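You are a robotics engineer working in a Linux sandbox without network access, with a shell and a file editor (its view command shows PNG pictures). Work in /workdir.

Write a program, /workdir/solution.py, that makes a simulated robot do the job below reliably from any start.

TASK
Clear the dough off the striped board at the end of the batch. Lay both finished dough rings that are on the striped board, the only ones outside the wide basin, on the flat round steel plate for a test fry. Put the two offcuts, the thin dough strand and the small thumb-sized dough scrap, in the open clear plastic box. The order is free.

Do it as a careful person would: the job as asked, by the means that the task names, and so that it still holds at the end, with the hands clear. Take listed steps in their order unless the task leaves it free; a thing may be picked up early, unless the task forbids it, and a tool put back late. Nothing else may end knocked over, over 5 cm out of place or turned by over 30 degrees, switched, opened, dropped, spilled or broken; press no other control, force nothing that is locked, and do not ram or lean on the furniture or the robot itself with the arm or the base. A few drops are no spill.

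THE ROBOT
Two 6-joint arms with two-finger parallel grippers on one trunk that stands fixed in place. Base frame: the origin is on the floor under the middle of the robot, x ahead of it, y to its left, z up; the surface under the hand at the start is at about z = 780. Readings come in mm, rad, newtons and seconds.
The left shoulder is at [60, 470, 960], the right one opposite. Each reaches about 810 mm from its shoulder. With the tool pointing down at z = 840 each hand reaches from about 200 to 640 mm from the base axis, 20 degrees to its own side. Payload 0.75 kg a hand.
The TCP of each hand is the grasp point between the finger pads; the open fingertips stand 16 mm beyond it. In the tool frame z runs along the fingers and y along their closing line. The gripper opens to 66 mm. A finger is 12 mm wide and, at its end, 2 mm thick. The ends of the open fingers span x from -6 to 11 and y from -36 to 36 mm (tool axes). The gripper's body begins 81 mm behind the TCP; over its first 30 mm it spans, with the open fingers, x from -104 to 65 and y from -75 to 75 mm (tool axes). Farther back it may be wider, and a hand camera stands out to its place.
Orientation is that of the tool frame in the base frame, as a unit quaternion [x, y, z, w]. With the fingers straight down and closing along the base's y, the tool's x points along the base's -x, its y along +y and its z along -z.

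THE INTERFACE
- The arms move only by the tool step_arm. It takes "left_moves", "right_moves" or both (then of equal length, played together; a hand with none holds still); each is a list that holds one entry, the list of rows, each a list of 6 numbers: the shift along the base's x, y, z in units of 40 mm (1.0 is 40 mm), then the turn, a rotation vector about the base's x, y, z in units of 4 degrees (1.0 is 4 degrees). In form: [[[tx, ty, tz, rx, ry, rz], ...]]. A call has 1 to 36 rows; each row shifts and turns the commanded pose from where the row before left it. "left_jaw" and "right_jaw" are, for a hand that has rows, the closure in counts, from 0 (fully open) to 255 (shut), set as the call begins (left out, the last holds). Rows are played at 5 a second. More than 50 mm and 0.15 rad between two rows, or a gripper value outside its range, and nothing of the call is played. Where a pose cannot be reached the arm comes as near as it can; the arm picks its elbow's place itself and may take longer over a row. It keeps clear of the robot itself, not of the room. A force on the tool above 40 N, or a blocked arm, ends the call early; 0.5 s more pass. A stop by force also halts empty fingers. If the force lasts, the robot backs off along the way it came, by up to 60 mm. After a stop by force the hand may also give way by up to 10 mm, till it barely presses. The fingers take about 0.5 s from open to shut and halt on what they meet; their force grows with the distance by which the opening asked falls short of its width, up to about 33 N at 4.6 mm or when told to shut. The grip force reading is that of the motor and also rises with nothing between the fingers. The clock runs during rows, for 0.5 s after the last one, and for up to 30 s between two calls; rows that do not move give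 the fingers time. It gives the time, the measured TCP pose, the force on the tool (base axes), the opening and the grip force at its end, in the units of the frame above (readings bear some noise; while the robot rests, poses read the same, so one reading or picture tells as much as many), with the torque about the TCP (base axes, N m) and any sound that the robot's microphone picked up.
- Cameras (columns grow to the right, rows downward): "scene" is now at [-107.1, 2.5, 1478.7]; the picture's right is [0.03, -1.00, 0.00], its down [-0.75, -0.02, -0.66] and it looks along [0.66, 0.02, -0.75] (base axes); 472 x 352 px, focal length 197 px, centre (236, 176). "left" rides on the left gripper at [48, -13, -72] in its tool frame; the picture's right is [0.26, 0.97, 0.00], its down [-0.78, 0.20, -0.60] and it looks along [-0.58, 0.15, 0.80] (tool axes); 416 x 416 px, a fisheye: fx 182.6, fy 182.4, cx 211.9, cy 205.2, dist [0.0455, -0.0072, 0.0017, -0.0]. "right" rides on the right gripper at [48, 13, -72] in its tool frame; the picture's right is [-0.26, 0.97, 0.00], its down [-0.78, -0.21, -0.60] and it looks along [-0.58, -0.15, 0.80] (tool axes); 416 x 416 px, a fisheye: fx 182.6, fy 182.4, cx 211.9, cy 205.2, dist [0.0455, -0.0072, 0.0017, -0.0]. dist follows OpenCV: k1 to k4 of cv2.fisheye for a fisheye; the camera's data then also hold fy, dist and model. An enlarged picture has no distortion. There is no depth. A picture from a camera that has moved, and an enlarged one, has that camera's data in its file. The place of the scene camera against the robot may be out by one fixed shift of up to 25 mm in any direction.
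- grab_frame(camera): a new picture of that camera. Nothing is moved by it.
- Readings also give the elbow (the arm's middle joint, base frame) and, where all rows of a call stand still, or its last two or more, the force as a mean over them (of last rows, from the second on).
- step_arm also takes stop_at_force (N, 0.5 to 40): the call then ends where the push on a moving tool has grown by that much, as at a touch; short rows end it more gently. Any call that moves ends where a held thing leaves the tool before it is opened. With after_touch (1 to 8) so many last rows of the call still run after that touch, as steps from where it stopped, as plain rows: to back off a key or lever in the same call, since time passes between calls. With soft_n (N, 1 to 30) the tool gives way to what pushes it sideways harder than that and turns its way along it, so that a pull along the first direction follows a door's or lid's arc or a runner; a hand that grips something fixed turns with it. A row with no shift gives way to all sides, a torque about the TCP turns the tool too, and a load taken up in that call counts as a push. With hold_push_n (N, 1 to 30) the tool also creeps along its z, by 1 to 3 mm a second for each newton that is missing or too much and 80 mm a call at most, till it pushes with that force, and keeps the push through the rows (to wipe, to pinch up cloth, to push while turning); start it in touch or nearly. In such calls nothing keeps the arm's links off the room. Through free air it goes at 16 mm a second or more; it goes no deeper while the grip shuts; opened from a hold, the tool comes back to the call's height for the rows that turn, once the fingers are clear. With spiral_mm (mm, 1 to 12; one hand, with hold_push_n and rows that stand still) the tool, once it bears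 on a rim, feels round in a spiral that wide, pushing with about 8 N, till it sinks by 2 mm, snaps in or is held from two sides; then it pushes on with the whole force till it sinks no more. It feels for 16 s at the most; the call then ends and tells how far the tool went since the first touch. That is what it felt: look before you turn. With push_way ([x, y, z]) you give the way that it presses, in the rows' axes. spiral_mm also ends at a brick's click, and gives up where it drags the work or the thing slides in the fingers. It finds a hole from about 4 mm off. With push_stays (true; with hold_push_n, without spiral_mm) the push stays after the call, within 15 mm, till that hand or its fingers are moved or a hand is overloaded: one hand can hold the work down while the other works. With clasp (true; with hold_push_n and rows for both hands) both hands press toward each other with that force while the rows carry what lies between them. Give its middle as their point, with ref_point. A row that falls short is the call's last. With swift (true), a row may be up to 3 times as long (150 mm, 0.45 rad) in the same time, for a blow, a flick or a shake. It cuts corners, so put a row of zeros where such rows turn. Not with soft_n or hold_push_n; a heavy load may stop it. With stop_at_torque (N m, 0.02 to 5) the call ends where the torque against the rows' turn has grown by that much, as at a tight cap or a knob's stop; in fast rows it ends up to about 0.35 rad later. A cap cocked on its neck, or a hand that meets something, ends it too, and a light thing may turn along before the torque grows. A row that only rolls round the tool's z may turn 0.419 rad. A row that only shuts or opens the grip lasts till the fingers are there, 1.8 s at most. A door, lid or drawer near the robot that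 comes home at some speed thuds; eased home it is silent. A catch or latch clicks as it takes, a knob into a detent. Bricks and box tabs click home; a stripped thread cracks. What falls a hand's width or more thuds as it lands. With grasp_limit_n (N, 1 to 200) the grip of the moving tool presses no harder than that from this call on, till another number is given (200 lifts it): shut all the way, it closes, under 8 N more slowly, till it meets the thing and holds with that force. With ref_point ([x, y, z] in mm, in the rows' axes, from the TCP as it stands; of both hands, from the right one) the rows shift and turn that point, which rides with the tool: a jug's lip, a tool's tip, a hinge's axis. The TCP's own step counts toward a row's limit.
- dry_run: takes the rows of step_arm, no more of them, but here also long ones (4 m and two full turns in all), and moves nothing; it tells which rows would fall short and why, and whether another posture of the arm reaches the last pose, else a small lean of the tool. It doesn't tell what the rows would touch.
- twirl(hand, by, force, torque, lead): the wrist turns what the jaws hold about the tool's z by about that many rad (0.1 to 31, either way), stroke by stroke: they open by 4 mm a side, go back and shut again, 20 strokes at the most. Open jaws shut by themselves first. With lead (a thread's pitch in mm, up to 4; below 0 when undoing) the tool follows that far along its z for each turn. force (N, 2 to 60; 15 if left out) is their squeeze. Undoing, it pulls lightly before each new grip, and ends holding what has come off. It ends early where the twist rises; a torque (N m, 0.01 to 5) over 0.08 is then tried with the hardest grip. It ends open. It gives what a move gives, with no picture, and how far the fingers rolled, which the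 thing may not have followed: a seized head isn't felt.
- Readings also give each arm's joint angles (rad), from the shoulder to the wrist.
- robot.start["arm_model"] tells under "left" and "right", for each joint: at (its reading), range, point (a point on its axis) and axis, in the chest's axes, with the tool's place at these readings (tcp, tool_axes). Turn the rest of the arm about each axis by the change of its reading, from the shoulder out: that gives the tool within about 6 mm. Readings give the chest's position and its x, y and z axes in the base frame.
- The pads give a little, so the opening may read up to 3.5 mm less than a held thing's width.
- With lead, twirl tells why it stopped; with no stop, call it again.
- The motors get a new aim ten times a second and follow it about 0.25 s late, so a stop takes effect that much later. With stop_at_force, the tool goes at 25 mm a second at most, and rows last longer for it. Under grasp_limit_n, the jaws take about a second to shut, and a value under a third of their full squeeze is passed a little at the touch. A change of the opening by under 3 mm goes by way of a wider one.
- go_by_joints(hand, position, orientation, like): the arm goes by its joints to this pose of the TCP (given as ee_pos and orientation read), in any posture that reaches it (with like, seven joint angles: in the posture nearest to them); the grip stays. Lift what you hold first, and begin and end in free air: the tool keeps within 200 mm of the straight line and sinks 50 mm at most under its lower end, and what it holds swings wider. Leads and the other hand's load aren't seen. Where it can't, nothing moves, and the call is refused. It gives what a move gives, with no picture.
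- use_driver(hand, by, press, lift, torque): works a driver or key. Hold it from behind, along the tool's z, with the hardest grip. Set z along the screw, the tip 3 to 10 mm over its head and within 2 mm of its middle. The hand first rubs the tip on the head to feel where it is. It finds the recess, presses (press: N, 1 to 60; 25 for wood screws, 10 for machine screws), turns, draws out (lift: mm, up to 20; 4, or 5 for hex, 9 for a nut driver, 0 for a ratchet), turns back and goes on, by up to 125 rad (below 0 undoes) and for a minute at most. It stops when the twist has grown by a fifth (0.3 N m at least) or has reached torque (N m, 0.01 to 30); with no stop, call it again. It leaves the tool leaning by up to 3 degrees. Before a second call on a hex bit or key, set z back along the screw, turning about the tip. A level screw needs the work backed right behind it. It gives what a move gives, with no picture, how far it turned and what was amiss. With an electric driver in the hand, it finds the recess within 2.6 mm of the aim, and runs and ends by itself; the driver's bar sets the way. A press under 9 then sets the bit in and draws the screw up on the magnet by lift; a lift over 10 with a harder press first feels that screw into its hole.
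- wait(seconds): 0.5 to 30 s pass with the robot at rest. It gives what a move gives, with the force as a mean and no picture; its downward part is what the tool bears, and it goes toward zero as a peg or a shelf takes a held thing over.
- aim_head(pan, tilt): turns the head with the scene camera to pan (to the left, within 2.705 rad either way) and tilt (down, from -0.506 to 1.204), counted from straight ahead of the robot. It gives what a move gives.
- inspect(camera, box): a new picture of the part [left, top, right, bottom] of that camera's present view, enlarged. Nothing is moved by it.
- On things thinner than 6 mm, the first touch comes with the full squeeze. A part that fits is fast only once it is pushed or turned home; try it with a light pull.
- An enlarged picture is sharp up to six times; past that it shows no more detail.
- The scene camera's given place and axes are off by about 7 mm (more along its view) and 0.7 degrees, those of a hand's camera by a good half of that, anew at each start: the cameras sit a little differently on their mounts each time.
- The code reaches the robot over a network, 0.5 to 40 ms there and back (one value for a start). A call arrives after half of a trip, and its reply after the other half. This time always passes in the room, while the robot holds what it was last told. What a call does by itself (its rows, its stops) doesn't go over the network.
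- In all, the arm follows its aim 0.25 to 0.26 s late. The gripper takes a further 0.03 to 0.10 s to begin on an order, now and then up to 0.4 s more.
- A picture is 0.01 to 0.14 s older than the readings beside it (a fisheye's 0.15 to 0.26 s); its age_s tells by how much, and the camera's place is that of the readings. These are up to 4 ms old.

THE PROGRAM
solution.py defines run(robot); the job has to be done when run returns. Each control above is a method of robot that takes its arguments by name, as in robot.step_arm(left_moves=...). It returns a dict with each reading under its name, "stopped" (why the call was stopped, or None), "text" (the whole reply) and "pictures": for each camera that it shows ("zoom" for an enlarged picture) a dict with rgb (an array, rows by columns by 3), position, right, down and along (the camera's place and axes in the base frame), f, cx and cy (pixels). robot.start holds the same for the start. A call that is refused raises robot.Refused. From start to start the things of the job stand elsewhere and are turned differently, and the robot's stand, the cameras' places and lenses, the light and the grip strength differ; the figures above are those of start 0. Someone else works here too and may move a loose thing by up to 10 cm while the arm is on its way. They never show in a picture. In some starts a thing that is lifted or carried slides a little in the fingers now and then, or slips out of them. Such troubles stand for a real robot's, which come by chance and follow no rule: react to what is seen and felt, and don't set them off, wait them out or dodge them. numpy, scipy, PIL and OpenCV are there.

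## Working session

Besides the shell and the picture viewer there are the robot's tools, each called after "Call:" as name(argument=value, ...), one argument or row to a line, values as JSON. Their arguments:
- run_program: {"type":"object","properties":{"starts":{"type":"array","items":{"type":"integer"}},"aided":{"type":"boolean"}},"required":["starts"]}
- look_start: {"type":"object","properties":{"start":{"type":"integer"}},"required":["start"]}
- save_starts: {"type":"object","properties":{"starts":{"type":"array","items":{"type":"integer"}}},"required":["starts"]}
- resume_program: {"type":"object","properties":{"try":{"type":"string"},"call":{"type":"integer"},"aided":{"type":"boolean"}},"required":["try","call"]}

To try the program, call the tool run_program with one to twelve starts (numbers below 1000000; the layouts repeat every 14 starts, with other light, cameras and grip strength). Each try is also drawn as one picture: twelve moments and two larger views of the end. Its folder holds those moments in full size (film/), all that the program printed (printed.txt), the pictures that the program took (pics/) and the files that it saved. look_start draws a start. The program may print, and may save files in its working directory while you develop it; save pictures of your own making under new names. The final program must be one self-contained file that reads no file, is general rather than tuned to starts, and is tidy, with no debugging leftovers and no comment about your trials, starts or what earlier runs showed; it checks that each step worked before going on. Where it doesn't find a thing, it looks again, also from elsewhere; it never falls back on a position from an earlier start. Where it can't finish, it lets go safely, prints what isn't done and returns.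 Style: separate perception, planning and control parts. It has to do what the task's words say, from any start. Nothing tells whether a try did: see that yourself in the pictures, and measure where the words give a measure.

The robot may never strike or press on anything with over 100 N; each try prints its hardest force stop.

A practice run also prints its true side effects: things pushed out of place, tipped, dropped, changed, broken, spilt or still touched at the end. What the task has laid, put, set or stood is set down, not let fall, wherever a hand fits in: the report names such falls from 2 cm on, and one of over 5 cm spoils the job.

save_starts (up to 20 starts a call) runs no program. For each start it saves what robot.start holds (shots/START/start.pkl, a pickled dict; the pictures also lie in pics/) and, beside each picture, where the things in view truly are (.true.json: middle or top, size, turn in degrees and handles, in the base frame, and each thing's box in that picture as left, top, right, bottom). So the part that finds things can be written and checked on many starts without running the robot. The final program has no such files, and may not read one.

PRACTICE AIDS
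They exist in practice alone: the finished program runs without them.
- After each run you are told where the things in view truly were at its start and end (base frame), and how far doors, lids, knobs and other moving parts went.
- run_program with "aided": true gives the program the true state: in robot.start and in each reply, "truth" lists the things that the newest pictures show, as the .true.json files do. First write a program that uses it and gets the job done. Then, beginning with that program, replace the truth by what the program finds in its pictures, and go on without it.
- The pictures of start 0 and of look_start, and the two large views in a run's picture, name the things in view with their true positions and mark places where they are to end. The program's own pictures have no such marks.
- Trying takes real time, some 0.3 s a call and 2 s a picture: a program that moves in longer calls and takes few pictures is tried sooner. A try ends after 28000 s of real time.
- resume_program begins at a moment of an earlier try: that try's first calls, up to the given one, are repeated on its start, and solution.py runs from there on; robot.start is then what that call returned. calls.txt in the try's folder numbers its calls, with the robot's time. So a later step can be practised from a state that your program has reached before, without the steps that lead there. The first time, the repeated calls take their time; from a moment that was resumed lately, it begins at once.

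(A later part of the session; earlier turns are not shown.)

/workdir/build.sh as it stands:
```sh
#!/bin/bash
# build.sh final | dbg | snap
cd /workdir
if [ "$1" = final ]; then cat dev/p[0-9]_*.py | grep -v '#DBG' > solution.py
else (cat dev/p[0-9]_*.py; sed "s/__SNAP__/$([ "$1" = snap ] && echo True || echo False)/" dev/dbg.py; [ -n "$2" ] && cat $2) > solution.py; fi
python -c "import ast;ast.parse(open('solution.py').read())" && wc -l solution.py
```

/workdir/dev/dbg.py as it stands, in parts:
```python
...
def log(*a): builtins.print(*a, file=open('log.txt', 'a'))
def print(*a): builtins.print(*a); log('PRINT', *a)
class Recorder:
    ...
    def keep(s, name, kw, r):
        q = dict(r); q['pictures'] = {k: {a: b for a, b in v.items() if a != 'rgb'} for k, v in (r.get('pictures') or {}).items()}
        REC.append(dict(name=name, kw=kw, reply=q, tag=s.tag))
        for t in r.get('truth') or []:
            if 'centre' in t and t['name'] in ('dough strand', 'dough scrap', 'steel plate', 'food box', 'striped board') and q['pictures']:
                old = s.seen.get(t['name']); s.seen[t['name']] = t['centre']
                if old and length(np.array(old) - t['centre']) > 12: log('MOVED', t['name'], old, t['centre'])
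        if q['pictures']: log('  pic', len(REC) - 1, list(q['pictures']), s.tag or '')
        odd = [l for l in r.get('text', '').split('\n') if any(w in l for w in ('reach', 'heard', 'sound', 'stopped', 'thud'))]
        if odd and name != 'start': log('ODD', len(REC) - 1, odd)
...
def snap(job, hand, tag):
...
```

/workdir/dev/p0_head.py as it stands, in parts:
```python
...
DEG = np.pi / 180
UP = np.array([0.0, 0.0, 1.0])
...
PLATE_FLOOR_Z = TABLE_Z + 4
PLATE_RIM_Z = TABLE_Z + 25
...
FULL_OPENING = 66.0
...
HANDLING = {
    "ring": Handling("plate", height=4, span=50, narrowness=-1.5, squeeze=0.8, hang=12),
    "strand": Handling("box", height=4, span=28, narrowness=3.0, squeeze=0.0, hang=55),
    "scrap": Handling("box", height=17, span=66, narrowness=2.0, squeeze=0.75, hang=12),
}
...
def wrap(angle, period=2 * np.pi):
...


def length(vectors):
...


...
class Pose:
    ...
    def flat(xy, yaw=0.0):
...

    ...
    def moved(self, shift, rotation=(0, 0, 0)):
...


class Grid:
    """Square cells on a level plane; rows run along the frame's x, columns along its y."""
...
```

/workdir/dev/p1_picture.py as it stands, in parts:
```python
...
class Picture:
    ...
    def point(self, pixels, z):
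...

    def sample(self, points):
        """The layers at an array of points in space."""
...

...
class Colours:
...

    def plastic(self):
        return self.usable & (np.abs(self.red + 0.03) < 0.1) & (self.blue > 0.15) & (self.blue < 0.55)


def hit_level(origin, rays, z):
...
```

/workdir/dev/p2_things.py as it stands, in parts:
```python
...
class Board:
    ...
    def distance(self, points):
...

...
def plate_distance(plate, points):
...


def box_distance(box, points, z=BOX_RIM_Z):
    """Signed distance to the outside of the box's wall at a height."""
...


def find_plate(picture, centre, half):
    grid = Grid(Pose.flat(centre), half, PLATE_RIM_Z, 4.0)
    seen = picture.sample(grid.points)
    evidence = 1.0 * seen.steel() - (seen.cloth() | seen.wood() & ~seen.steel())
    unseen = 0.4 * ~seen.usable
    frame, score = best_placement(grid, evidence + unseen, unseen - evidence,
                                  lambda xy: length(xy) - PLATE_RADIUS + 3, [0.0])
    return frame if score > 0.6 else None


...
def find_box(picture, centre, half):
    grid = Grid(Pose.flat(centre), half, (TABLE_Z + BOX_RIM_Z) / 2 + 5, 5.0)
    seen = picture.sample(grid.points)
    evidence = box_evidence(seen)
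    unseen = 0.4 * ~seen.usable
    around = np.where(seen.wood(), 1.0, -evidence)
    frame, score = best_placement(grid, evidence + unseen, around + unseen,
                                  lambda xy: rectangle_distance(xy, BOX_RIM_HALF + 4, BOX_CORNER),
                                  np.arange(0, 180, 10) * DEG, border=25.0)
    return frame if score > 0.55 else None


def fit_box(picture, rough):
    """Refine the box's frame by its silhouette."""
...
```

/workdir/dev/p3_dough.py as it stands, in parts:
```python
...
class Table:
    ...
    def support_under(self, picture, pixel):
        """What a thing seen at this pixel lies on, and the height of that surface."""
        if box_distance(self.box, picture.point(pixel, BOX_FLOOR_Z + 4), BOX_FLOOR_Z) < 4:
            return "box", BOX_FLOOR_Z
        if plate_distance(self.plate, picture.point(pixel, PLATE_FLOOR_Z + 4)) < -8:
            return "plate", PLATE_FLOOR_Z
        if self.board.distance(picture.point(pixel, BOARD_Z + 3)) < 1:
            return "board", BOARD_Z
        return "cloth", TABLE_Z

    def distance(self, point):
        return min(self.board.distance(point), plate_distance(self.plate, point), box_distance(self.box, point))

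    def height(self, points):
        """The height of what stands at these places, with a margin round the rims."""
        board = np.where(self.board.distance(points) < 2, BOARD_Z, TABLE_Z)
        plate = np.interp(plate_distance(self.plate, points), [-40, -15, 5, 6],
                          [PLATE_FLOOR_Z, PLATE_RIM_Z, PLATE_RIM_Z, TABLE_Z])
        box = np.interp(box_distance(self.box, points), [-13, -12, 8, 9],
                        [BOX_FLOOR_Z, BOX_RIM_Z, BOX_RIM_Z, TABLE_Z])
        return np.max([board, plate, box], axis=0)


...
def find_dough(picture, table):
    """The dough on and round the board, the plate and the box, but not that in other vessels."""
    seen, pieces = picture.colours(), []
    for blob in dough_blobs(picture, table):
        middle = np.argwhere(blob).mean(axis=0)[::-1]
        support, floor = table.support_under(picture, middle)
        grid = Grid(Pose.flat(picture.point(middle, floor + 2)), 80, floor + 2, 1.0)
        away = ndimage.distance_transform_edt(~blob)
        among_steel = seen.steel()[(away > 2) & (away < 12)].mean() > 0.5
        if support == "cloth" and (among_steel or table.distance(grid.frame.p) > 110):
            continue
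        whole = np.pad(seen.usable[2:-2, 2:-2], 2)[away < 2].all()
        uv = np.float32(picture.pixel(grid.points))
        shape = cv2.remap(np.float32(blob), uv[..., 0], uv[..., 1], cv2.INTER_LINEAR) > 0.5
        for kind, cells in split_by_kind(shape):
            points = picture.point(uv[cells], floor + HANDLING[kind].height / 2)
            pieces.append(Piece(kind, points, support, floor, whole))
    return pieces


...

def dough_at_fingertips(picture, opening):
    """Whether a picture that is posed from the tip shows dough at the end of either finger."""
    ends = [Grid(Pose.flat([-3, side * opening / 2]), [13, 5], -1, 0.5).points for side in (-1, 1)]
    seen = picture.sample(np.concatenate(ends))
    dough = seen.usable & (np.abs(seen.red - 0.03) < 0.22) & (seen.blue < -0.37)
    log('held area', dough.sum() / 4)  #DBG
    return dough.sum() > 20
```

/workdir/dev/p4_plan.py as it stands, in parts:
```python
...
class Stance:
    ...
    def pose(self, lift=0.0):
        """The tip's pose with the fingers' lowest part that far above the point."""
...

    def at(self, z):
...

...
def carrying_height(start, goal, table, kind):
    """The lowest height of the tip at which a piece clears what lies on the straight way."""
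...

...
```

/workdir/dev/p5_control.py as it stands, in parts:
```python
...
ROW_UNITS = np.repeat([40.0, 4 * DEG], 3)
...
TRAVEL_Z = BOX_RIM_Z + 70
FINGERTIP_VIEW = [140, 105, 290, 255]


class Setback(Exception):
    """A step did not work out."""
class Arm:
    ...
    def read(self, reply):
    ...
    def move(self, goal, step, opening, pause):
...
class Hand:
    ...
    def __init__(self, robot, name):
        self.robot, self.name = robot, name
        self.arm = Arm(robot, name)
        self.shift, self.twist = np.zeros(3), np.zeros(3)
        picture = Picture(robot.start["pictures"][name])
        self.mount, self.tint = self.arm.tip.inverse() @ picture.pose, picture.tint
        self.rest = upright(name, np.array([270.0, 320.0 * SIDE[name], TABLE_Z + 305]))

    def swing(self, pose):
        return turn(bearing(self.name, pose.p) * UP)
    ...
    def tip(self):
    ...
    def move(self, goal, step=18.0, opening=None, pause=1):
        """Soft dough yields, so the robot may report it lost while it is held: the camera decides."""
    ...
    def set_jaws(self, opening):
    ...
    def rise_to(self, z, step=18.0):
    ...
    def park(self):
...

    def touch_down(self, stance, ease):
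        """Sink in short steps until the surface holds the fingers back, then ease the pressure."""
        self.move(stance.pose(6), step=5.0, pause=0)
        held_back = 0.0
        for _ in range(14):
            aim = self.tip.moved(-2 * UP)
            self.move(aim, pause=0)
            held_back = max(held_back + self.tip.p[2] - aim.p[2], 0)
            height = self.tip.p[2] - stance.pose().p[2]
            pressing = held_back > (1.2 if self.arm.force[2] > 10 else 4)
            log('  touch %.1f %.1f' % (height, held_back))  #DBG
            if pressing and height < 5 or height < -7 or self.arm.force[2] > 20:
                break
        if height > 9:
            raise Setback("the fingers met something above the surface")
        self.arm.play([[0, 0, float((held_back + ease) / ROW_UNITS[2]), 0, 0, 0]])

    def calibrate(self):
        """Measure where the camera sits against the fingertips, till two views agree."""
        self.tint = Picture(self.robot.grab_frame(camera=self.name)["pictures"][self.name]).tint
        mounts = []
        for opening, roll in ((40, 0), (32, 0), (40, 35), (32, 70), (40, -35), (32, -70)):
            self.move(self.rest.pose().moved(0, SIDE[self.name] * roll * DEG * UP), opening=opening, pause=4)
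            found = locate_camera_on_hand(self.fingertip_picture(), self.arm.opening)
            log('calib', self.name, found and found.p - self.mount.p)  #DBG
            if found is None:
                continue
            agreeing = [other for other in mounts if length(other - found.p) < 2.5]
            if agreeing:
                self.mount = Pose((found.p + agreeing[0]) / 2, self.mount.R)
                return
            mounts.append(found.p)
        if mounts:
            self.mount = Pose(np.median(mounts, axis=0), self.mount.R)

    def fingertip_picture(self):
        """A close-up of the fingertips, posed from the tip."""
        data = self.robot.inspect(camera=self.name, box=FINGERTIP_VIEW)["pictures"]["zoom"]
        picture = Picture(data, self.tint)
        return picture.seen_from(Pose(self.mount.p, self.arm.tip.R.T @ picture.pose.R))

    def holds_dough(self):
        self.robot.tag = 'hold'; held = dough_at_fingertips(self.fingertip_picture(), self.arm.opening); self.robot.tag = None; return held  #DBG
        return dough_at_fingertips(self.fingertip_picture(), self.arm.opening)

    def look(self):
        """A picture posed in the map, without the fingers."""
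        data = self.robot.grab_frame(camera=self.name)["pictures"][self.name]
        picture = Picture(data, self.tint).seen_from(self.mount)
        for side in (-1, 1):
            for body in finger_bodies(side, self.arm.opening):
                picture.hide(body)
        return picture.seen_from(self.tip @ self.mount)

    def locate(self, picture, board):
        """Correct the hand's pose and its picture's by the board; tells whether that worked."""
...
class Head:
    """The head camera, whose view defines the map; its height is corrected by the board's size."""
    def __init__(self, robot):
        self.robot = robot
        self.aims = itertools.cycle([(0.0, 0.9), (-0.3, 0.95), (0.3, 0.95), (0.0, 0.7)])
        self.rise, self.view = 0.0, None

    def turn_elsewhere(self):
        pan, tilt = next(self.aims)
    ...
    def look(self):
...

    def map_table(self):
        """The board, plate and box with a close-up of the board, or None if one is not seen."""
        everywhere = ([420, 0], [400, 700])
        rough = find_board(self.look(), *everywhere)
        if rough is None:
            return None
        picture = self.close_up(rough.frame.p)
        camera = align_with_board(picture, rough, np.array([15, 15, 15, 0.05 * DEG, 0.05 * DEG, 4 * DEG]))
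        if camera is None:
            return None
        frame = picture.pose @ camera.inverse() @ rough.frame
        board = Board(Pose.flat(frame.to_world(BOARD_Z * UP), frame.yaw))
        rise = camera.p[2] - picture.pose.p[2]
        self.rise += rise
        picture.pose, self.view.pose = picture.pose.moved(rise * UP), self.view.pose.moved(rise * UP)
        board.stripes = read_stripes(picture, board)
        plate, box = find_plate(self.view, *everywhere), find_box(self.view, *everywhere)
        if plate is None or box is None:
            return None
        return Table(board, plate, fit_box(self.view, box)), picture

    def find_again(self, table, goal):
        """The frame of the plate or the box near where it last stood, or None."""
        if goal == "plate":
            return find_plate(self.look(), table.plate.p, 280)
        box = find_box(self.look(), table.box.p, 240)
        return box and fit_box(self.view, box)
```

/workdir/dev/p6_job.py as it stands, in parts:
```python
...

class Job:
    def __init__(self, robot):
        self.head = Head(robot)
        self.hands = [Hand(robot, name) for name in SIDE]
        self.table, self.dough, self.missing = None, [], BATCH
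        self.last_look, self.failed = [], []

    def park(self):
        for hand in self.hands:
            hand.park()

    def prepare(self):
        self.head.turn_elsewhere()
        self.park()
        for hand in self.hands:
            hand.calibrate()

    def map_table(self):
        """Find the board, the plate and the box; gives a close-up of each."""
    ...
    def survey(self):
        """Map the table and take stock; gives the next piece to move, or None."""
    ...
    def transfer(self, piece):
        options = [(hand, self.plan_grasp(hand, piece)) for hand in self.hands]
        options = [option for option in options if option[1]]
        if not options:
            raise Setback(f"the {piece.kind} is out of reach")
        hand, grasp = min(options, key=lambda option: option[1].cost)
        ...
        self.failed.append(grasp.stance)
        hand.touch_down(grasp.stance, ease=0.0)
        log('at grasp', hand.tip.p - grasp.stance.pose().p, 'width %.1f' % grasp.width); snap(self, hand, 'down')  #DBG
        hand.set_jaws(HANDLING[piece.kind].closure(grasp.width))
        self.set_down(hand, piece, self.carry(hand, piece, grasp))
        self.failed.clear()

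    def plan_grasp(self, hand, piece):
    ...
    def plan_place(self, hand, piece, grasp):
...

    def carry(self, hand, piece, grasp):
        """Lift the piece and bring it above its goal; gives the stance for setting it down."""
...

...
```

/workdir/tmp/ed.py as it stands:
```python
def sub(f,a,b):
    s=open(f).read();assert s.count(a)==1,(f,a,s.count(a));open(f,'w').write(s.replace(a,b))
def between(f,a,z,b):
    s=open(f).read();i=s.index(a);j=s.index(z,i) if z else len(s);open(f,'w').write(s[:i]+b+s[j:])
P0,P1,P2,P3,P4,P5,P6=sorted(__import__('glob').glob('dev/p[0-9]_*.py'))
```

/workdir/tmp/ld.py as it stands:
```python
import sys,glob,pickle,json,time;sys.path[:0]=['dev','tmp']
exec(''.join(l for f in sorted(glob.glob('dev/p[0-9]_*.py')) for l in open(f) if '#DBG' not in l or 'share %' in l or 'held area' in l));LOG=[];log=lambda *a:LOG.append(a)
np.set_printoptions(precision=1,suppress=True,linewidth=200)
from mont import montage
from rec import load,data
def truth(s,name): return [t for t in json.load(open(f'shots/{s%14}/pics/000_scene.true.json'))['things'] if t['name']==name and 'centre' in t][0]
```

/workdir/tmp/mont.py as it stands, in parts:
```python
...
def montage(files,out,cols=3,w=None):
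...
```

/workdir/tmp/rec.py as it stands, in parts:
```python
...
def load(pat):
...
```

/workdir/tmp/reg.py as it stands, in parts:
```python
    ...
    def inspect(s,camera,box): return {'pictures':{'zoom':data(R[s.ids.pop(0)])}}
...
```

View /workdir/tmp/o.jpg

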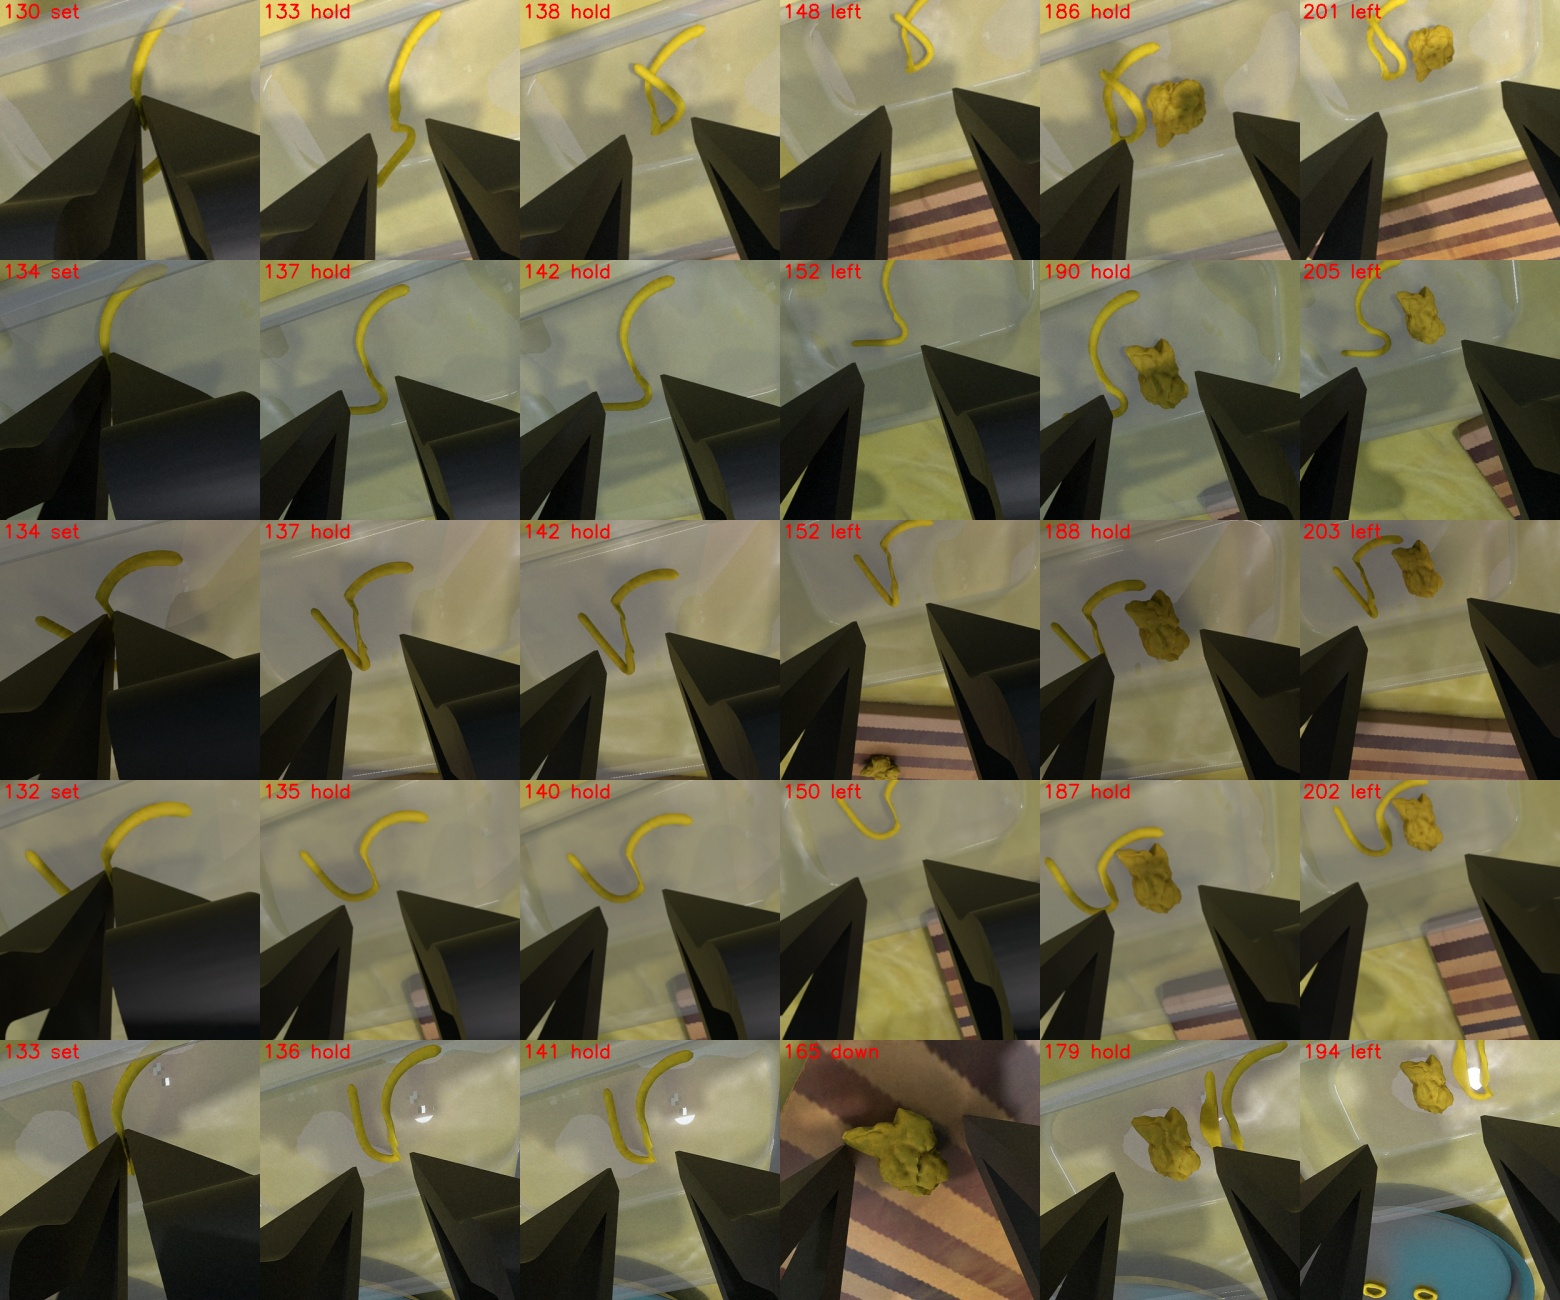

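```bash
cd /workdir && cat > tmp/e.py <<'E'
exec(open('tmp/ed.py').read())
# perception
sub(P3,"if plate_distance(self.plate, picture.point(pixel, PLATE_FLOOR_Z + 4)) < -8:","if plate_distance(self.plate, picture.point(pixel, PLATE_RIM_Z)) < 0:")
between(P3,"    def distance(self, point):","    def height",'''    def is_near(self, point):
        """Whether dough that was nudged or dropped on its way can have got to this point."""
        to_goal = min(plate_distance(self.plate, point), box_distance(self.box, point))
        return self.board.distance(point) < 75 or to_goal < 110

''')
sub(P3,"table.distance(grid.frame.p) > 110","not table.is_near(grid.frame.p)")
between(P3,"def dough_at_fingertips",None,'''def dough_at_fingertips(picture, opening):
    """Where a picture that is posed from the tip shows dough round the ends of the fingers."""
    ends = [Grid(Pose.flat([-3, side * opening / 2]), [13, 5], -1, 0.5).points for side in (-1, 1)]
    seen = picture.sample(np.concatenate(ends))
    log('held area', (seen.usable & (np.abs(seen.red - 0.03) < 0.22) & (seen.blue < -0.37)).sum() / 4)  #DBG
    return seen.usable & (np.abs(seen.red - 0.03) < 0.22) & (seen.blue < -0.37)
''')
sub(P2,"    return frame if score > 0.6 else None","    log('  plate score %.2f' % score)  #DBG\n    return frame if score > 0.6 else None")
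sub(P2,"    return frame if score > 0.55 else None","    log('  box score %.2f' % score)  #DBG\n    return fit_box(picture, frame) if score > 0.55 else None")
sub(P1,'''
    def plastic(self):
        return self.usable & (np.abs(self.red + 0.03) < 0.1) & (self.blue > 0.15) & (self.blue < 0.55)
''','')
# control
sub(P5,"Table(board, plate, fit_box(self.view, box)), picture","Table(board, plate, box), picture")
between(P5,"\n    def find_again",None,"\n")
between(P5,"    def touch_down","        self.move(stance.pose(6)",'''    def touch_down(self, stance):
        """Sink in short steps until the surface holds the fingers back, then ease the pressure."""
''')
sub(P5,'''float((held_back + ease) / ROW_UNITS[2]), 0, 0, 0]])
''','''float(held_back / ROW_UNITS[2]), 0, 0, 0]])

    def lift_off(self):
        """Rise till the fingers are just clear of what they touch."""
        clear = self.tip.p[2] + 1.5
        for _ in range(8):
            self.move(self.tip.moved(1.5 * UP), pause=0)
            log('  lift %.1f' % (self.tip.p[2] - clear + 1.5))  #DBG
            if self.tip.p[2] > clear:
                break
''')
between(P5,"    def holds_dough","    def look",'''    def holds_dough(self):
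        return dough_at_fingertips(self.fingertip_picture(), self.arm.opening).mean() > DOUGH_TRACE

    def is_rid_of_dough(self):
        """Dough that only lies below the fingers stays in its place when they open wider."""
        opening = self.arm.opening
        clinging = dough_at_fingertips(self.fingertip_picture(), opening)
        if clinging.mean() > DOUGH_TRACE:
            self.set_jaws(min(opening + 16, FULL_OPENING))
            staying = dough_at_fingertips(self.fingertip_picture(), opening)
            clinging &= ~ndimage.binary_dilation(staying, iterations=2)
        return clinging.mean() <= DOUGH_TRACE

''')
sub(P5,'''        data = self.robot.inspect(camera=self.name, box=FINGERTIP_VIEW)["pictures"]["zoom"]
''','''        self.robot.tag = 'hold'  #DBG
        data = self.robot.inspect(camera=self.name, box=FINGERTIP_VIEW)["pictures"]["zoom"]
        self.robot.tag = None  #DBG
''')
sub(P5,"FINGERTIP_VIEW = [140, 105, 290, 255]\n","FINGERTIP_VIEW = [140, 105, 290, 255]\nDOUGH_TRACE = 0.01\n")
# job
sub(P6,"hand.touch_down(grasp.stance, ease=0.0)","hand.touch_down(grasp.stance)")
sub(P6,'''        self.set_down(hand, piece, self.carry(hand, piece, grasp))
        self.failed.clear()
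''','''        try:
            self.deliver(hand, piece, grasp)
        except (Setback, self.robot.Refused):
            self.put_back(hand, piece, grasp)
            raise
        self.failed.clear()
''')
sub(P6,"        self.head = Head(robot)\n","        self.robot, self.head = robot, Head(robot)\n")
between(P6,"    def carry(self",None,'''    def find_goal(self, hand, goal):
        """The frame of the plate or the box near where it last stood."""
        find = find_plate if goal == "plate" else find_box
        for camera in (self.head, hand):
            frame = find(camera.look(), getattr(self.table, goal).p, 280)
            if frame:
                return frame
        raise Setback(f"the {goal} is not to be seen")

    def carry(self, hand, piece, stance):
        """Lift the piece and bring it above a stance."""
        above = stance.at(carrying_height(hand.tip.p, stance.point, self.table, piece.kind))
        hand.rise_to(above.p[2], step=10.0)
        snap(None, hand, 'carry')  #DBG
        if hand.holds_dough():
            hand.move(above, step=12.0)
            snap(None, hand, 'carry')  #DBG
            if hand.holds_dough():
                return
        raise Setback(f"the {piece.kind} is not in the fingers")

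    def deliver(self, hand, piece, grasp):
        goal = HANDLING[piece.kind].goal
        for _ in range(4):
            stance = self.plan_place(hand, piece, grasp)
            self.carry(hand, piece, stance)
            before, now = getattr(self.table, goal), self.find_goal(hand, goal)
            log('again', now.p - before.p, wrap(now.yaw - before.yaw, np.pi) / DEG)  #DBG
            if length(now.p - before.p) < 10 and abs(wrap(now.yaw - before.yaw, np.pi)) < 10 * DEG:
                break
            self.table = replace(self.table, **{goal: now})
            self.dough = [replace(other, points=other.points + now.p - before.p)
                          for other in self.dough if other.support == goal]
        else:
            raise Setback(f"the {goal} does not stay in place")
        self.set_down(hand, stance, by_touch=goal == "plate")
        self.last_look = [other for other in find_dough(hand.look(), self.table) if other.support == goal]

    def put_back(self, hand, piece, grasp):
        """If the piece is still gripped, lay it down where it was taken from."""
        if hand.arm.opening < grasp.width + 3 and hand.holds_dough():
            self.carry(hand, piece, grasp.stance)
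            self.set_down(hand, grasp.stance, by_touch=True)

    @staticmethod
    def set_down(hand, stance, by_touch):
        """Let go at the surface, and rise only once no dough clings to a finger."""
        hand.move(stance.pose(20), step=10.0, pause=0)
        if by_touch:
            hand.touch_down(stance)
            hand.lift_off()
        else:
            hand.move(stance.pose(5), step=5.0, pause=0)
        snap(None, hand, 'set')  #DBG
        opening = min(hand.arm.opening + 18, FULL_OPENING)
        for _ in range(4):
            hand.set_jaws(opening)
            hand.rise_to(stance.point[2] + 22, step=6.0)
            if hand.is_rid_of_dough():
                break
            log('STUCK')  #DBG
            hand.move(stance.pose(7), step=5.0, pause=0)
        hand.rise_to(stance.point[2] + 80, step=10.0)
        snap(None, hand, 'left')  #DBG


def run(robot):
    job = Job(robot)
    for rounds_left in reversed(range(ROUNDS)):
        try:
            piece = job.survey()
            if piece is None or not rounds_left:
                break
            job.transfer(piece)
        except (Setback, robot.Refused) as reason:
            print(f"Setback: {reason}")
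    for kind, count in job.missing.items():
        print(f"Not done: {count} {kind} not seen at the {HANDLING[kind].goal}.")
''')
between(P6,"    def prepare(self):","    def map_table","")
sub(P6,'''        self.park()
        views = [find''','''        self.park()
        for hand in self.hands:
            if not hand.calibrated:
                hand.calibrate()
        views = [find''')
sub(P6,"class Job:\n","ROUNDS = 16\n\n\nclass Job:\n")
sub(P5,'''        self.rise, self.view = 0.0, None
''','''        self.rise, self.view = 0.0, None
        self.turn_elsewhere()
''')
sub(P5,'''TABLE_Z + 305]))
''','''TABLE_Z + 305]))
        self.calibrated = False
''')
between(P5,"            agreeing = [","    def fingertip_picture",'''            mounts.append(found.p)
            agreeing = [other for other in mounts if length(other - found.p) < 2.5]
            if len(agreeing) > 1:
                mounts = agreeing
                break
        if mounts:
            self.mount = Pose(np.median(mounts, axis=0), self.mount.R)
        self.calibrated = True

''')
sub('dev/dbg.py',"('dough strand', 'dough scrap', 'steel plate'","('steel plate'")
E
python tmp/e.py && ./build.sh dbg
```

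```text
1364 solution.py
```

Call:
run_program(
  starts=[6,257,221,10,218,266,8,12],
  aided=true,
)

```text
start 6: the program ran to its end; ended at 185 s after 168 calls; force stops 0; side effects: none; picture: runs/020_start6/film.png
truly, at the start (base frame, mm): steel plate top [350.0, 220.0, 784.0], turned -90.0 degrees; dough strand middle [491.0, -90.0, 798.0]; food box middle [264.0, -194.0, 810.0], turned -84.0 degrees; dough scrap middle [448.0, -171.0, 804.0]; steel plate middle [350.0, 220.0, 792.0], turned -90.0 degrees; striped board middle [490.0, -57.0, 788.0], turned -90.0 degrees; pail lid middle [550.0, 470.0, 1048.0], turned -90.0 degrees; white pail middle [550.0, 470.0, 916.0], turned -90.0 degrees; pail handle middle [486.0, 552.0, 982.0], turned to -0.0 degrees (shut 0.0, open 200.0)
truly, at the end (base frame, mm): dough ring middle [316.0, 224.0, 786.0]; steel plate top [349.0, 221.0, 784.0], turned -90.0 degrees; dough ring middle [368.0, 211.0, 786.0]; dough strand middle [265.0, -218.0, 786.0]; food box middle [265.0, -198.0, 810.0], turned -84.0 degrees; dough scrap middle [262.0, -186.0, 793.0]; pail lid middle [550.0, 470.0, 1048.0], turned -90.0 degrees; pail handle middle [486.0, 552.0, 982.0], turned to -0.0 degrees (shut 0.0, open 200.0); steel plate middle [349.0, 221.0, 792.0], turned -90.0 degrees; lid middle [350.0, -520.0, 798.0], turned -90.0 degrees; white pail middle [550.0, 470.0, 916.0], turned -90.0 degrees; hanging ring middle [487.0, 106.0, 785.0], turned to -0.4 degrees (shut -1.0, open 100.0)
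truly, parts that move: pail handle turns from 0 (shut) to 200 (open) degrees: -0 at the start, -0 to -0 on the way, -0 at the end; hanging ring turns from -1 (shut) to 100 (open) degrees: -0.4 at the start, -0.4 to -0.4 on the way, -0.4 at the end

start 257: the program ran to its end; ended at 236 s after 218 calls; force stops 0; side effects: none; picture: runs/020_start257/film.png
truly, at the start (base frame, mm): steel plate top [400.0, 220.0, 784.0], turned -90.0 degrees; dough ring middle [480.0, 60.0, 798.0]; dough strand middle [541.0, -90.0, 798.0]; food box middle [362.0, -204.0, 810.0], turned -89.0 degrees; dough scrap middle [498.0, -171.0, 804.0]; steel plate middle [400.0, 220.0, 792.0], turned -90.0 degrees; striped board middle [540.0, -57.0, 788.0], turned -90.0 degrees
truly, at the end (base frame, mm): dough ring middle [377.0, 232.0, 786.0]; steel plate top [400.0, 220.0, 784.0], turned -90.0 degrees; dough ring middle [431.0, 213.0, 786.0]; dough strand middle [357.0, -214.0, 786.0]; food box middle [362.0, -204.0, 810.0], turned -89.0 degrees; dough scrap middle [364.0, -193.0, 793.0]; steel plate middle [400.0, 220.0, 792.0], turned -90.0 degrees; pail lid middle [600.0, 470.0, 1048.0], turned -90.0 degrees; lid middle [400.0, -520.0, 798.0], turned -90.0 degrees; white pail middle [600.0, 470.0, 916.0], turned -90.0 degrees
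truly, parts that move: pail handle turns from 0 (shut) to 200 (open) degrees: -0 at the start, -0 to -0 on the way, -0 at the end; hanging ring turns from -1 (shut) to 100 (open) degrees: -0.4 at the start, -0.4 to -0.4 on the way, -0.4 at the end
Setback: the scrap is not in the fingers
Setback: the scrap is not in the fingers

start 221: the program ran to its end; ended at 238 s after 204 calls; force stops 0; side effects: none; picture: runs/020_start221/film.png
truly, at the start (base frame, mm): dough ring middle [560.0, 10.0, 798.0]; steel plate top [400.0, 170.0, 784.0], turned -90.0 degrees; dough strand middle [541.0, -140.0, 798.0]; food box middle [319.0, -33.0, 810.0], turned -174.0 degrees; dough scrap middle [498.0, -221.0, 804.0]; striped board middle [540.0, -107.0, 788.0], turned -90.0 degrees; steel plate middle [400.0, 170.0, 792.0], turned -90.0 degrees; pail lid middle [601.0, 419.0, 1048.0], turned -90.0 degrees; pail handle middle [536.0, 502.0, 982.0], turned to -0.0 degrees (shut 0.0, open 200.0); white pail middle [601.0, 419.0, 916.0], turned -90.0 degrees
truly, at the end (base frame, mm): dough ring middle [387.0, 144.0, 786.0]; steel plate top [400.0, 170.0, 784.0], turned -90.0 degrees; dough ring middle [397.0, 202.0, 786.0]; food box middle [319.0, -33.0, 810.0], turned -174.0 degrees; dough scrap middle [337.0, -36.0, 793.0]; pail handle middle [536.0, 502.0, 982.0], turned to -0.0 degrees (shut 0.0, open 200.0); pail lid middle [601.0, 419.0, 1048.0], turned -90.0 degrees; steel plate middle [400.0, 170.0, 792.0], turned -90.0 degrees; bottle cap middle [340.0, 700.0, 1028.0], turned -90.0 degrees; white pail middle [601.0, 419.0, 916.0], turned -90.0 degrees; lid middle [400.0, -570.0, 798.0], turned -90.0 degrees; green water bottle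 middle [340.0, 700.0, 907.0], turned -90.0 degrees
truly, parts that move: pail handle turns from 0 (shut) to 200 (open) degrees: -0 at the start, -0 to -0 on the way, -0 at the end; hanging ring turns from -1 (shut) to 100 (open) degrees: -0.4 at the start, -0.4 to -0.4 on the way, -0.4 at the end

start 10: the program ran to its end; ended at 191 s after 177 calls; force stops 0; side effects: none; picture: runs/020_start10/film.png
truly, at the start (base frame, mm): dough ring middle [510.0, 60.0, 798.0]; steel plate top [350.0, 220.0, 784.0], turned -90.0 degrees; dough ring middle [430.0, 60.0, 798.0]; dough strand middle [491.0, -90.0, 798.0]; food box middle [285.0, -7.0, 810.0], turned 178.0 degrees; dough scrap middle [448.0, -171.0, 804.0]; striped board middle [490.0, -57.0, 788.0], turned -90.0 degrees; pail lid middle [551.0, 469.0, 1048.0], turned -90.0 degrees; steel plate middle [350.0, 220.0, 792.0], turned -90.0 degrees; pail handle middle [486.0, 552.0, 982.0], turned to -0.0 degrees (shut 0.0, open 200.0); white pail middle [551.0, 469.0, 916.0], turned -90.0 degrees; dough lump middle [730.0, -162.0, 812.0]
truly, at the end (base frame, mm): dough ring middle [316.0, 220.0, 786.0]; steel plate top [349.0, 220.0, 784.0], turned -90.0 degrees; dough ring middle [364.0, 226.0, 786.0]; dough strand middle [283.0, -14.0, 786.0]; food box middle [285.0, -7.0, 810.0], turned 178.0 degrees; dough scrap middle [293.0, -13.0, 793.0]; pail lid middle [551.0, 469.0, 1048.0], turned -90.0 degrees; pail handle middle [486.0, 552.0, 982.0], turned to -0.0 degrees (shut 0.0, open 200.0); steel plate middle [349.0, 220.0, 792.0], turned -90.0 degrees; white pail middle [551.0, 469.0, 916.0], turned -90.0 degrees; lid middle [350.0, -520.0, 798.0], turned -90.0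 degrees; bottle cap middle [290.0, 750.0, 1028.0], turned -90.0 degrees; hanging ring middle [487.0, 105.0, 785.0], turned to -0.4 degrees (shut -1.0, open 100.0)
truly, parts that move: pail handle turns from 0 (shut) to 200 (open) degrees: -0 at the start, -0 to -0 on the way, -0 at the end; hanging ring turns from -1 (shut) to 100 (open) degrees: -0.4 at the start, -0.4 to -0.4 on the way, -0.4 at the end

start 218: the program ran to its end; ended at 240 s after 215 calls; force stops 0; side effects: none; picture: runs/020_start218/film.png
truly, at the start (base frame, mm): dough ring middle [510.0, 60.0, 798.0]; steel plate top [350.0, 220.0, 784.0], turned -90.0 degrees; dough ring middle [430.0, 60.0, 798.0]; dough strand middle [491.0, -90.0, 798.0]; food box middle [264.0, -142.0, 810.0], turned -86.0 degrees; dough scrap middle [448.0, -171.0, 804.0]; pail lid middle [550.0, 470.0, 1048.0], turned -90.0 degrees; white pail middle [550.0, 470.0, 916.0], turned -90.0 degrees; pail handle middle [486.0, 552.0, 982.0], turned to -0.0 degrees (shut 0.0, open 200.0); steel plate middle [350.0, 220.0, 792.0], turned -90.0 degrees; striped board middle [490.0, -57.0, 788.0], turned -90.0 degrees; hanging ring middle [487.0, 105.0, 785.0], turned to -0.4 degrees (shut -1.0, open 100.0); small steel dish middle [724.0, 350.0, 869.0], turned -90.0 degrees; small steel tin lid middle [723.0, 355.0, 846.0], turned -90.0 degrees; small steel tin middle [723.0, 355.0, 815.0], turned -90.0 degrees
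truly, at the end (base frame, mm): dough ring middle [317.0, 226.0, 786.0]; steel plate top [350.0, 220.0, 784.0], turned -90.0 degrees; dough ring middle [368.0, 218.0, 786.0]; dough strand middle [264.0, -155.0, 786.0]; food box middle [264.0, -142.0, 810.0], turned -86.0 degrees; dough scrap middle [258.0, -128.0, 794.0]; pail lid middle [550.0, 470.0, 1048.0], turned -90.0 degrees; pail handle middle [486.0, 552.0, 982.0], turned to -0.0 degrees (shut 0.0, open 200.0); steel plate middle [350.0, 220.0, 792.0], turned -90.0 degrees; lid middle [350.0, -520.0, 798.0], turned -90.0 degrees; white pail middle [550.0, 470.0, 916.0], turned -90.0 degrees; hanging ring middle [492.0, 105.0, 785.0], turned to -0.4 degrees (shut -1.0, open 100.0)
truly, parts that move: pail handle turns from 0 (shut) to 200 (open) degrees: -0 at the start, -0 to -0 on the way, -0 at the end; hanging ring turns from -1 (shut) to 100 (open) degrees: -0.4 at the start, -0.4 to -0.4 on the way, -0.4 at the end
Setback: the scrap is not in the fingers
Setback: the scrap is not in the fingers

start 266: the program ran to its end; ended at 207 s after 180 calls; force stops 0; side effects: none; picture: runs/020_start266/film.png
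truly, at the start (base frame, mm): steel plate top [400.0, 120.0, 784.0], turned -90.0 degrees; dough ring middle [480.0, -40.0, 798.0]; food box middle [318.0, -309.0, 810.0], turned 50.0 degrees; dough scrap middle [498.0, -271.0, 804.0]; steel plate middle [400.0, 120.0, 792.0], turned -90.0 degrees; striped board middle [540.0, -157.0, 788.0], turned -90.0 degrees; pail lid middle [601.0, 369.0, 1048.0], turned -90.0 degrees; lid middle [400.0, -620.0, 798.0], turned -90.0 degrees; white pail middle [601.0, 369.0, 916.0], turned -90.0 degrees
truly, at the end (base frame, mm): steel plate top [400.0, 120.0, 784.0], turned -90.0 degrees; dough strand middle [301.0, -325.0, 786.0]; food box middle [318.0, -309.0, 810.0], turned 50.0 degrees; dough scrap middle [325.0, -301.0, 792.0]; pail handle middle [536.0, 452.0, 982.0], turned to -0.0 degrees (shut 0.0, open 200.0); pail lid middle [601.0, 369.0, 1048.0], turned -90.0 degrees; bottle cap middle [340.0, 650.0, 1028.0], turned -90.0 degrees; white pail middle [601.0, 369.0, 916.0], turned -90.0 degrees; steel plate middle [400.0, 120.0, 792.0], turned -90.0 degrees; green water bottle middle [340.0, 650.0, 907.0], turned -90.0 degrees; striped board middle [542.0, -151.0, 788.0], turned -89.0 degrees; lid middle [400.0, -620.0, 798.0], turned -90.0 degrees
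truly, parts that move: pail handle turns from 0 (shut) to 200 (open) degrees: -0 at the start, -0 to -0 on the way, -0 at the end; hanging ring turns from -1 (shut) to 100 (open) degrees: -0.4 at the start, -0.4 to -0.4 on the way, -0.4 at the end

start 8: the program ran to its end; ended at 192 s after 172 calls; force stops 0; side effects: none; picture: runs/020_start8/film.png
truly, at the start (base frame, mm): dough ring middle [510.0, 60.0, 798.0]; steel plate top [350.0, 220.0, 784.0], turned -90.0 degrees; dough ring middle [430.0, 60.0, 798.0]; dough strand middle [491.0, -90.0, 798.0]; food box middle [264.0, -142.0, 810.0], turned -86.0 degrees; dough scrap middle [448.0, -171.0, 804.0]; striped board middle [490.0, -57.0, 788.0], turned -90.0 degrees; pail lid middle [550.0, 470.0, 1048.0], turned -90.0 degrees; steel plate middle [350.0, 220.0, 792.0], turned -90.0 degrees; pail handle middle [486.0, 552.0, 982.0], turned to -0.0 degrees (shut 0.0, open 200.0); white pail middle [550.0, 470.0, 916.0], turned -90.0 degrees; dough lump middle [730.0, -162.0, 812.0]
truly, at the end (base frame, mm): dough ring middle [320.0, 229.0, 786.0]; steel plate top [349.0, 220.0, 784.0], turned -90.0 degrees; dough ring middle [370.0, 214.0, 786.0]; dough strand middle [266.0, -152.0, 787.0]; food box middle [264.0, -142.0, 810.0], turned -86.0 degrees; dough scrap middle [261.0, -127.0, 793.0]; pail lid middle [550.0, 470.0, 1048.0], turned -90.0 degrees; pail handle middle [486.0, 552.0, 982.0], turned to -0.0 degrees (shut 0.0, open 200.0); steel plate middle [349.0, 220.0, 792.0], turned -90.0 degrees; lid middle [350.0, -520.0, 798.0], turned -90.0 degrees; white pail middle [550.0, 470.0, 916.0], turned -90.0 degrees; hanging ring middle [489.0, 106.0, 785.0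], turned to -0.4 degrees (shut -1.0, open 100.0)
truly, parts that move: pail handle turns from 0 (shut) to 200 (open) degrees: -0 at the start, -0 to -0 on the way, -0 at the end; hanging ring turns from -1 (shut) to 100 (open) degrees: -0.4 at the start, -0.4 to -0.4 on the way, -0.4 at the end

start 12: the program ran to its end; ended at 191 s after 169 calls; force stops 0; side effects: none; picture: runs/020_start12/film.png
truly, at the start (base frame, mm): steel plate top [350.0, 220.0, 784.0], turned -90.0 degrees; dough ring middle [430.0, 60.0, 798.0]; dough strand middle [491.0, -90.0, 798.0]; food box middle [297.0, -184.0, 810.0], turned -67.0 degrees; dough scrap middle [448.0, -171.0, 804.0]; steel plate middle [350.0, 220.0, 792.0], turned -90.0 degrees; striped board middle [490.0, -57.0, 788.0], turned -90.0 degrees; pail lid middle [550.0, 470.0, 1048.0], turned -90.0 degrees; white pail middle [550.0, 470.0, 916.0], turned -90.0 degrees; pail handle middle [486.0, 552.0, 982.0], turned to -0.0 degrees (shut 0.0, open 200.0); small steel dish middle [724.0, 350.0, 869.0], turned -90.0 degrees; small steel tin lid middle [723.0, 355.0, 846.0], turned -90.0 degrees; small steel tin middle [723.0, 355.0, 815.0], turned -90.0 degrees
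truly, at the end (base frame, mm): dough ring middle [319.0, 227.0, 786.0]; steel plate top [349.0, 221.0, 784.0], turned -90.0 degrees; dough ring middle [369.0, 202.0, 786.0]; dough strand middle [299.0, -193.0, 787.0]; food box middle [297.0, -184.0, 810.0], turned -67.0 degrees; dough scrap middle [294.0, -170.0, 793.0]; pail lid middle [550.0, 470.0, 1048.0], turned -90.0 degrees; pail handle middle [486.0, 552.0, 982.0], turned to -0.0 degrees (shut 0.0, open 200.0); steel plate middle [349.0, 221.0, 792.0], turned -90.0 degrees; lid middle [350.0, -520.0, 798.0], turned -90.0 degrees; white pail middle [550.0, 470.0, 916.0], turned -90.0 degrees; hanging ring middle [487.0, 105.0, 785.0], turned to -0.4 degrees (shut -1.0, open 100.0)
truly, parts that move: pail handle turns from 0 (shut) to 200 (open) degrees: -0 at the start, -0 to -0 on the way, -0 at the end; hanging ring turns from -1 (shut) to 100 (open) degrees: -0.4 at the start, -0.4 to -0.4 on the way, -0.4 at the end
```

```bash
cd /workdir && for s in 257 218; do echo "## $s"; sed -n '/===== scrap/,$p' runs/020_start$s/log.txt | grep -E '=====|at grasp|jaws|held|ODD|PRINT' | cut -c1-170; done; for s in 221 266; do echo "## $s"; grep -E 'VIEWS' runs/020_start$s/log.txt | tail -2 | cut -c1-700; done; grep -h -E 'STUCK|MOVED|failed' runs/020*/log.txt; for k in 'box score' 'plate score' share; do grep -h "$k" runs/020*/log.txt | sort | head -5 | xargs; done;  grep -h again runs/020*/log.txt | awk '{$1="";print}' | xargs
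cat > tmp/t.py <<'E'
exec(open('tmp/ld.py').read())
ims=[]
for run in ('020_start257','020_start218'):
    R=load(run);L=open(f'runs/{run}/log.txt').read().split('===== scrap')[1:]
    for part in L:
        ids=[int(l.split()[1]) for l in part.split('\n') if l.startswith('  pic')]
        h=[i for i in ids if R[i]['tag']=='hold'][0];b=[i for i in ids if i<h][-1]
        ims+=[cv2.imread(R[b]['file'])[90:270,125:305].copy(),cv2.imread(R[h]['file'])]
montage(ims,'tmp/o.jpg',6,260)
E
python tmp/t.py
```

```text
## 257
===== scrap right [ 473.1 -175.3  796. ] yaw 55 lean 0 w 27.3
at grasp [ 0.  -0.6  0.1] width 23.4
  jaws 17.5 16.6 [ 473.3 -175.6  796. ] [-13.0, -7.7, 4.6]
held area 28.75
held area 0.0
held area 0.0
PRINT Setback: the scrap is not in the fingers
===== scrap right [ 478.9 -172.5  796. ] yaw 85 lean 0 w 27.6
at grasp [-0.1 -0.9 -1.1] width 20.2
ODD 174 ['stopped in row 3 (right hand): the held thing left the tool; the commanded pose is now the measured one']
  jaws 15.2 17.3 [ 479.5 -171.5  794.9] [-7.1, -3.8, -0.7]
held area 4.25
held area 4.0
PRINT Setback: the scrap is not in the fingers
===== scrap right [ 480.3 -172.   796. ] yaw -35 lean 0 w 28.1
at grasp [-1.2  0.6  0.5] width 28.8
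  jaws 21.6 22.0 [ 479.4 -171.8  796.4] [2.4, 0.7, 8.5]
held area 287.5
held area 288.0
  jaws 39.7 39.7 [ 339.8 -195.7  788.2] [2.2, 1.9, 5.0]
held area 53.75
  jaws 55.7 55.7 [ 342.8 -193.7  808.2] [1.9, 1.4, -8.7]
held area 69.5
## 218
===== scrap right [ 445.  -185.7  796. ] yaw 56 lean 0 w 27.7
at grasp [ 1.8 -0.3  1.6] width 22.4
ODD 146 ['stopped in row 2 (right hand): the held thing left the tool; the commanded pose is now the measured one']
  jaws 16.8 19.4 [ 447.  -186.1  797.6] [-2.3, -0.6, -0.7]
held area 0.75
held area 0.75
PRINT Setback: the scrap is not in the fingers
===== scrap right [ 445.5 -185.7  796. ] yaw 86 lean 0 w 29.4
at grasp [ 2.1 -1.3  0.7] width 23.0
  jaws 17.3 16.2 [ 447.  -185.9  796.6] [-3.5, -1.6, 2.9]
held area 23.75
held area 0.0
held area 0.0
PRINT Setback: the scrap is not in the fingers
===== scrap right [ 448.8 -184.9  796. ] yaw 116 lean 0 w 27.4
at grasp [ 0.  -0.9  0.7] width 24.5
  jaws 18.4 18.3 [ 448.3 -184.5  796.7] [-8.2, -5.4, 4.0]
held area 281.25
held area 283.0
  jaws 36.3 36.2 [ 258.2 -146.5  787.4] [-0.4, 0.1, 4.8]
held area 43.0
  jaws 52.2 52.2 [ 259.9 -143.5  809.5] [-0.6, 2.6, -9.5]
held area 54.0
## 221
VIEWS [[('scrap', 'board', 751, 1, [507, -230])], [('ring', 'plate', 283, 1, [411, 194]), ('ring', 'plate', 266, 1, [400, 135])], [('ring', 'board', 133, 0, [501, -228]), ('ring', 'plate', 182, 0, [400, 131]), ('strand', 'box', 459, 1, [336, -49])], [('ring', 'box', 266, 1, [329, -37])]] {'scrap': 1}
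VIEWS [[('scrap', 'box', 424, 0, [355, -46])], [('ring', 'plate', 285, 1, [411, 194]), ('ring', 'plate', 281, 1, [399, 135])], [('ring', 'plate', 184, 0, [400, 131]), ('scrap', 'box', 1063, 1, [345, -46])], [('scrap', 'box', 881, 1, [340, -41])], [], [('ring', 'plate', 256, 0, [400, 135]), ('scrap', 'box', 1085, 1, [345, -47])], [('ring', 'plate', 252, 1, [411, 194]), ('ring', 'plate', 246, 1, [399, 135])], [], [('ring', 'plate', 150, 0, [404, 134])], [('ring', 'plate', 258, 0, [409, 193]), ('ring', 'plate', 147, 0, [404, 134])], [('scrap', 'plate', 453, 0, [402, 125]), ('ring', 'plate', 355, 1, [410, 190])], [('scrap', 'box', 884, 1, [341, -43]), ('strand', 'box', 162, 1, [326, -46])]] {}
## 266
VIEWS [[('scrap', 'board', 747, 1, [477, -263])], [('ring', 'plate', 260, 1, [365, 102]), ('ring', 'plate', 257, 1, [317, 134])], [('strand', 'box', 282, 1, [294, -328])], [('strand', 'box', 441, 1, [288, -314])]] {'scrap': 1}
VIEWS [[], [('ring', 'plate', 262, 1, [365, 102]), ('ring', 'plate', 258, 1, [317, 134])], [('ring', 'box', 408, 1, [315, -300]), ('ring', 'box', 265, 1, [285, -337])], [('strand', 'box', 510, 1, [282, -322]), ('scrap', 'box', 599, 1, [305, -295])]] {}
STUCK
STUCK
STUCK
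STUCK
STUCK
box score 0.67 box score 0.70 box score 0.73 box score 0.75 box score 0.75
plate score 0.66 plate score 0.76 plate score 0.77 plate score 0.77 plate score 0.80
share 0.76 185 share 0.78 95 share 0.78 95 share 0.78 95 share 0.78 95
[-0.8 -0.6 0. ] 0.0 [-2.1 -1.4 0. ] 0.0 [ 2.7 -0.5 0. ] 0.4073513438252852 [ 3.2 -0.9 0. ] -0.00454260865866087 [-0.5 -0.5 0. ] 0.0 [-0.5 0.1 0. ] 0.0 [ 0.1 -0.5 0. ] -0.44253454741195053 [ 0.9 -0.9 0. ] 0.4621696205678183 [-0.8 -0.7 0. ] 0.0 [-2.7 -0.1 0. ] 0.0 [ 0.4 -0.6 0. ] 0.9819987553376184 [ 0.4 -0.4 0. ] -0.013029516260566788 [-1.8 1.1 0. ] 0.0 [-0.1 -0.4 0. ] 0.0 [-1.9 -0.2 0. ] -0.17095375902418894 [-1.3 -0.3 0. ] -0.43175980986408624 [-0.8 -1.9 0. ] 0.0 [-2.5 -1.1 0. ] 0.0 [-0.5 -0.4 0. ] -0.15422098804761714 [ 1.1 -1.2 0. ] 2.419842782624435 [-3. 0.6 0. ] 0.0 [-4.9 0.8 0. ] 0.0 [-0. 0.1 0. ] 1.4084773779704998 [ 0.5 -0.8 0. ] 1.072033452620877 [-1.2 -0.4 0. ] 0.0 [-1.5 0. 0. ] 0.0 [-0. -0.9 0. ] 0.23850404281466633 [ 1. -1.2 0. ] 0.3691468414765121 [-0. -0.3 0. ] 0.0 [-1.5 -0.5 0. ] 0.0 [ 0.1 -0.6 0. ] 0.224089849856065 [ 1. -0.8 0. ] 0.6682144360394499
```

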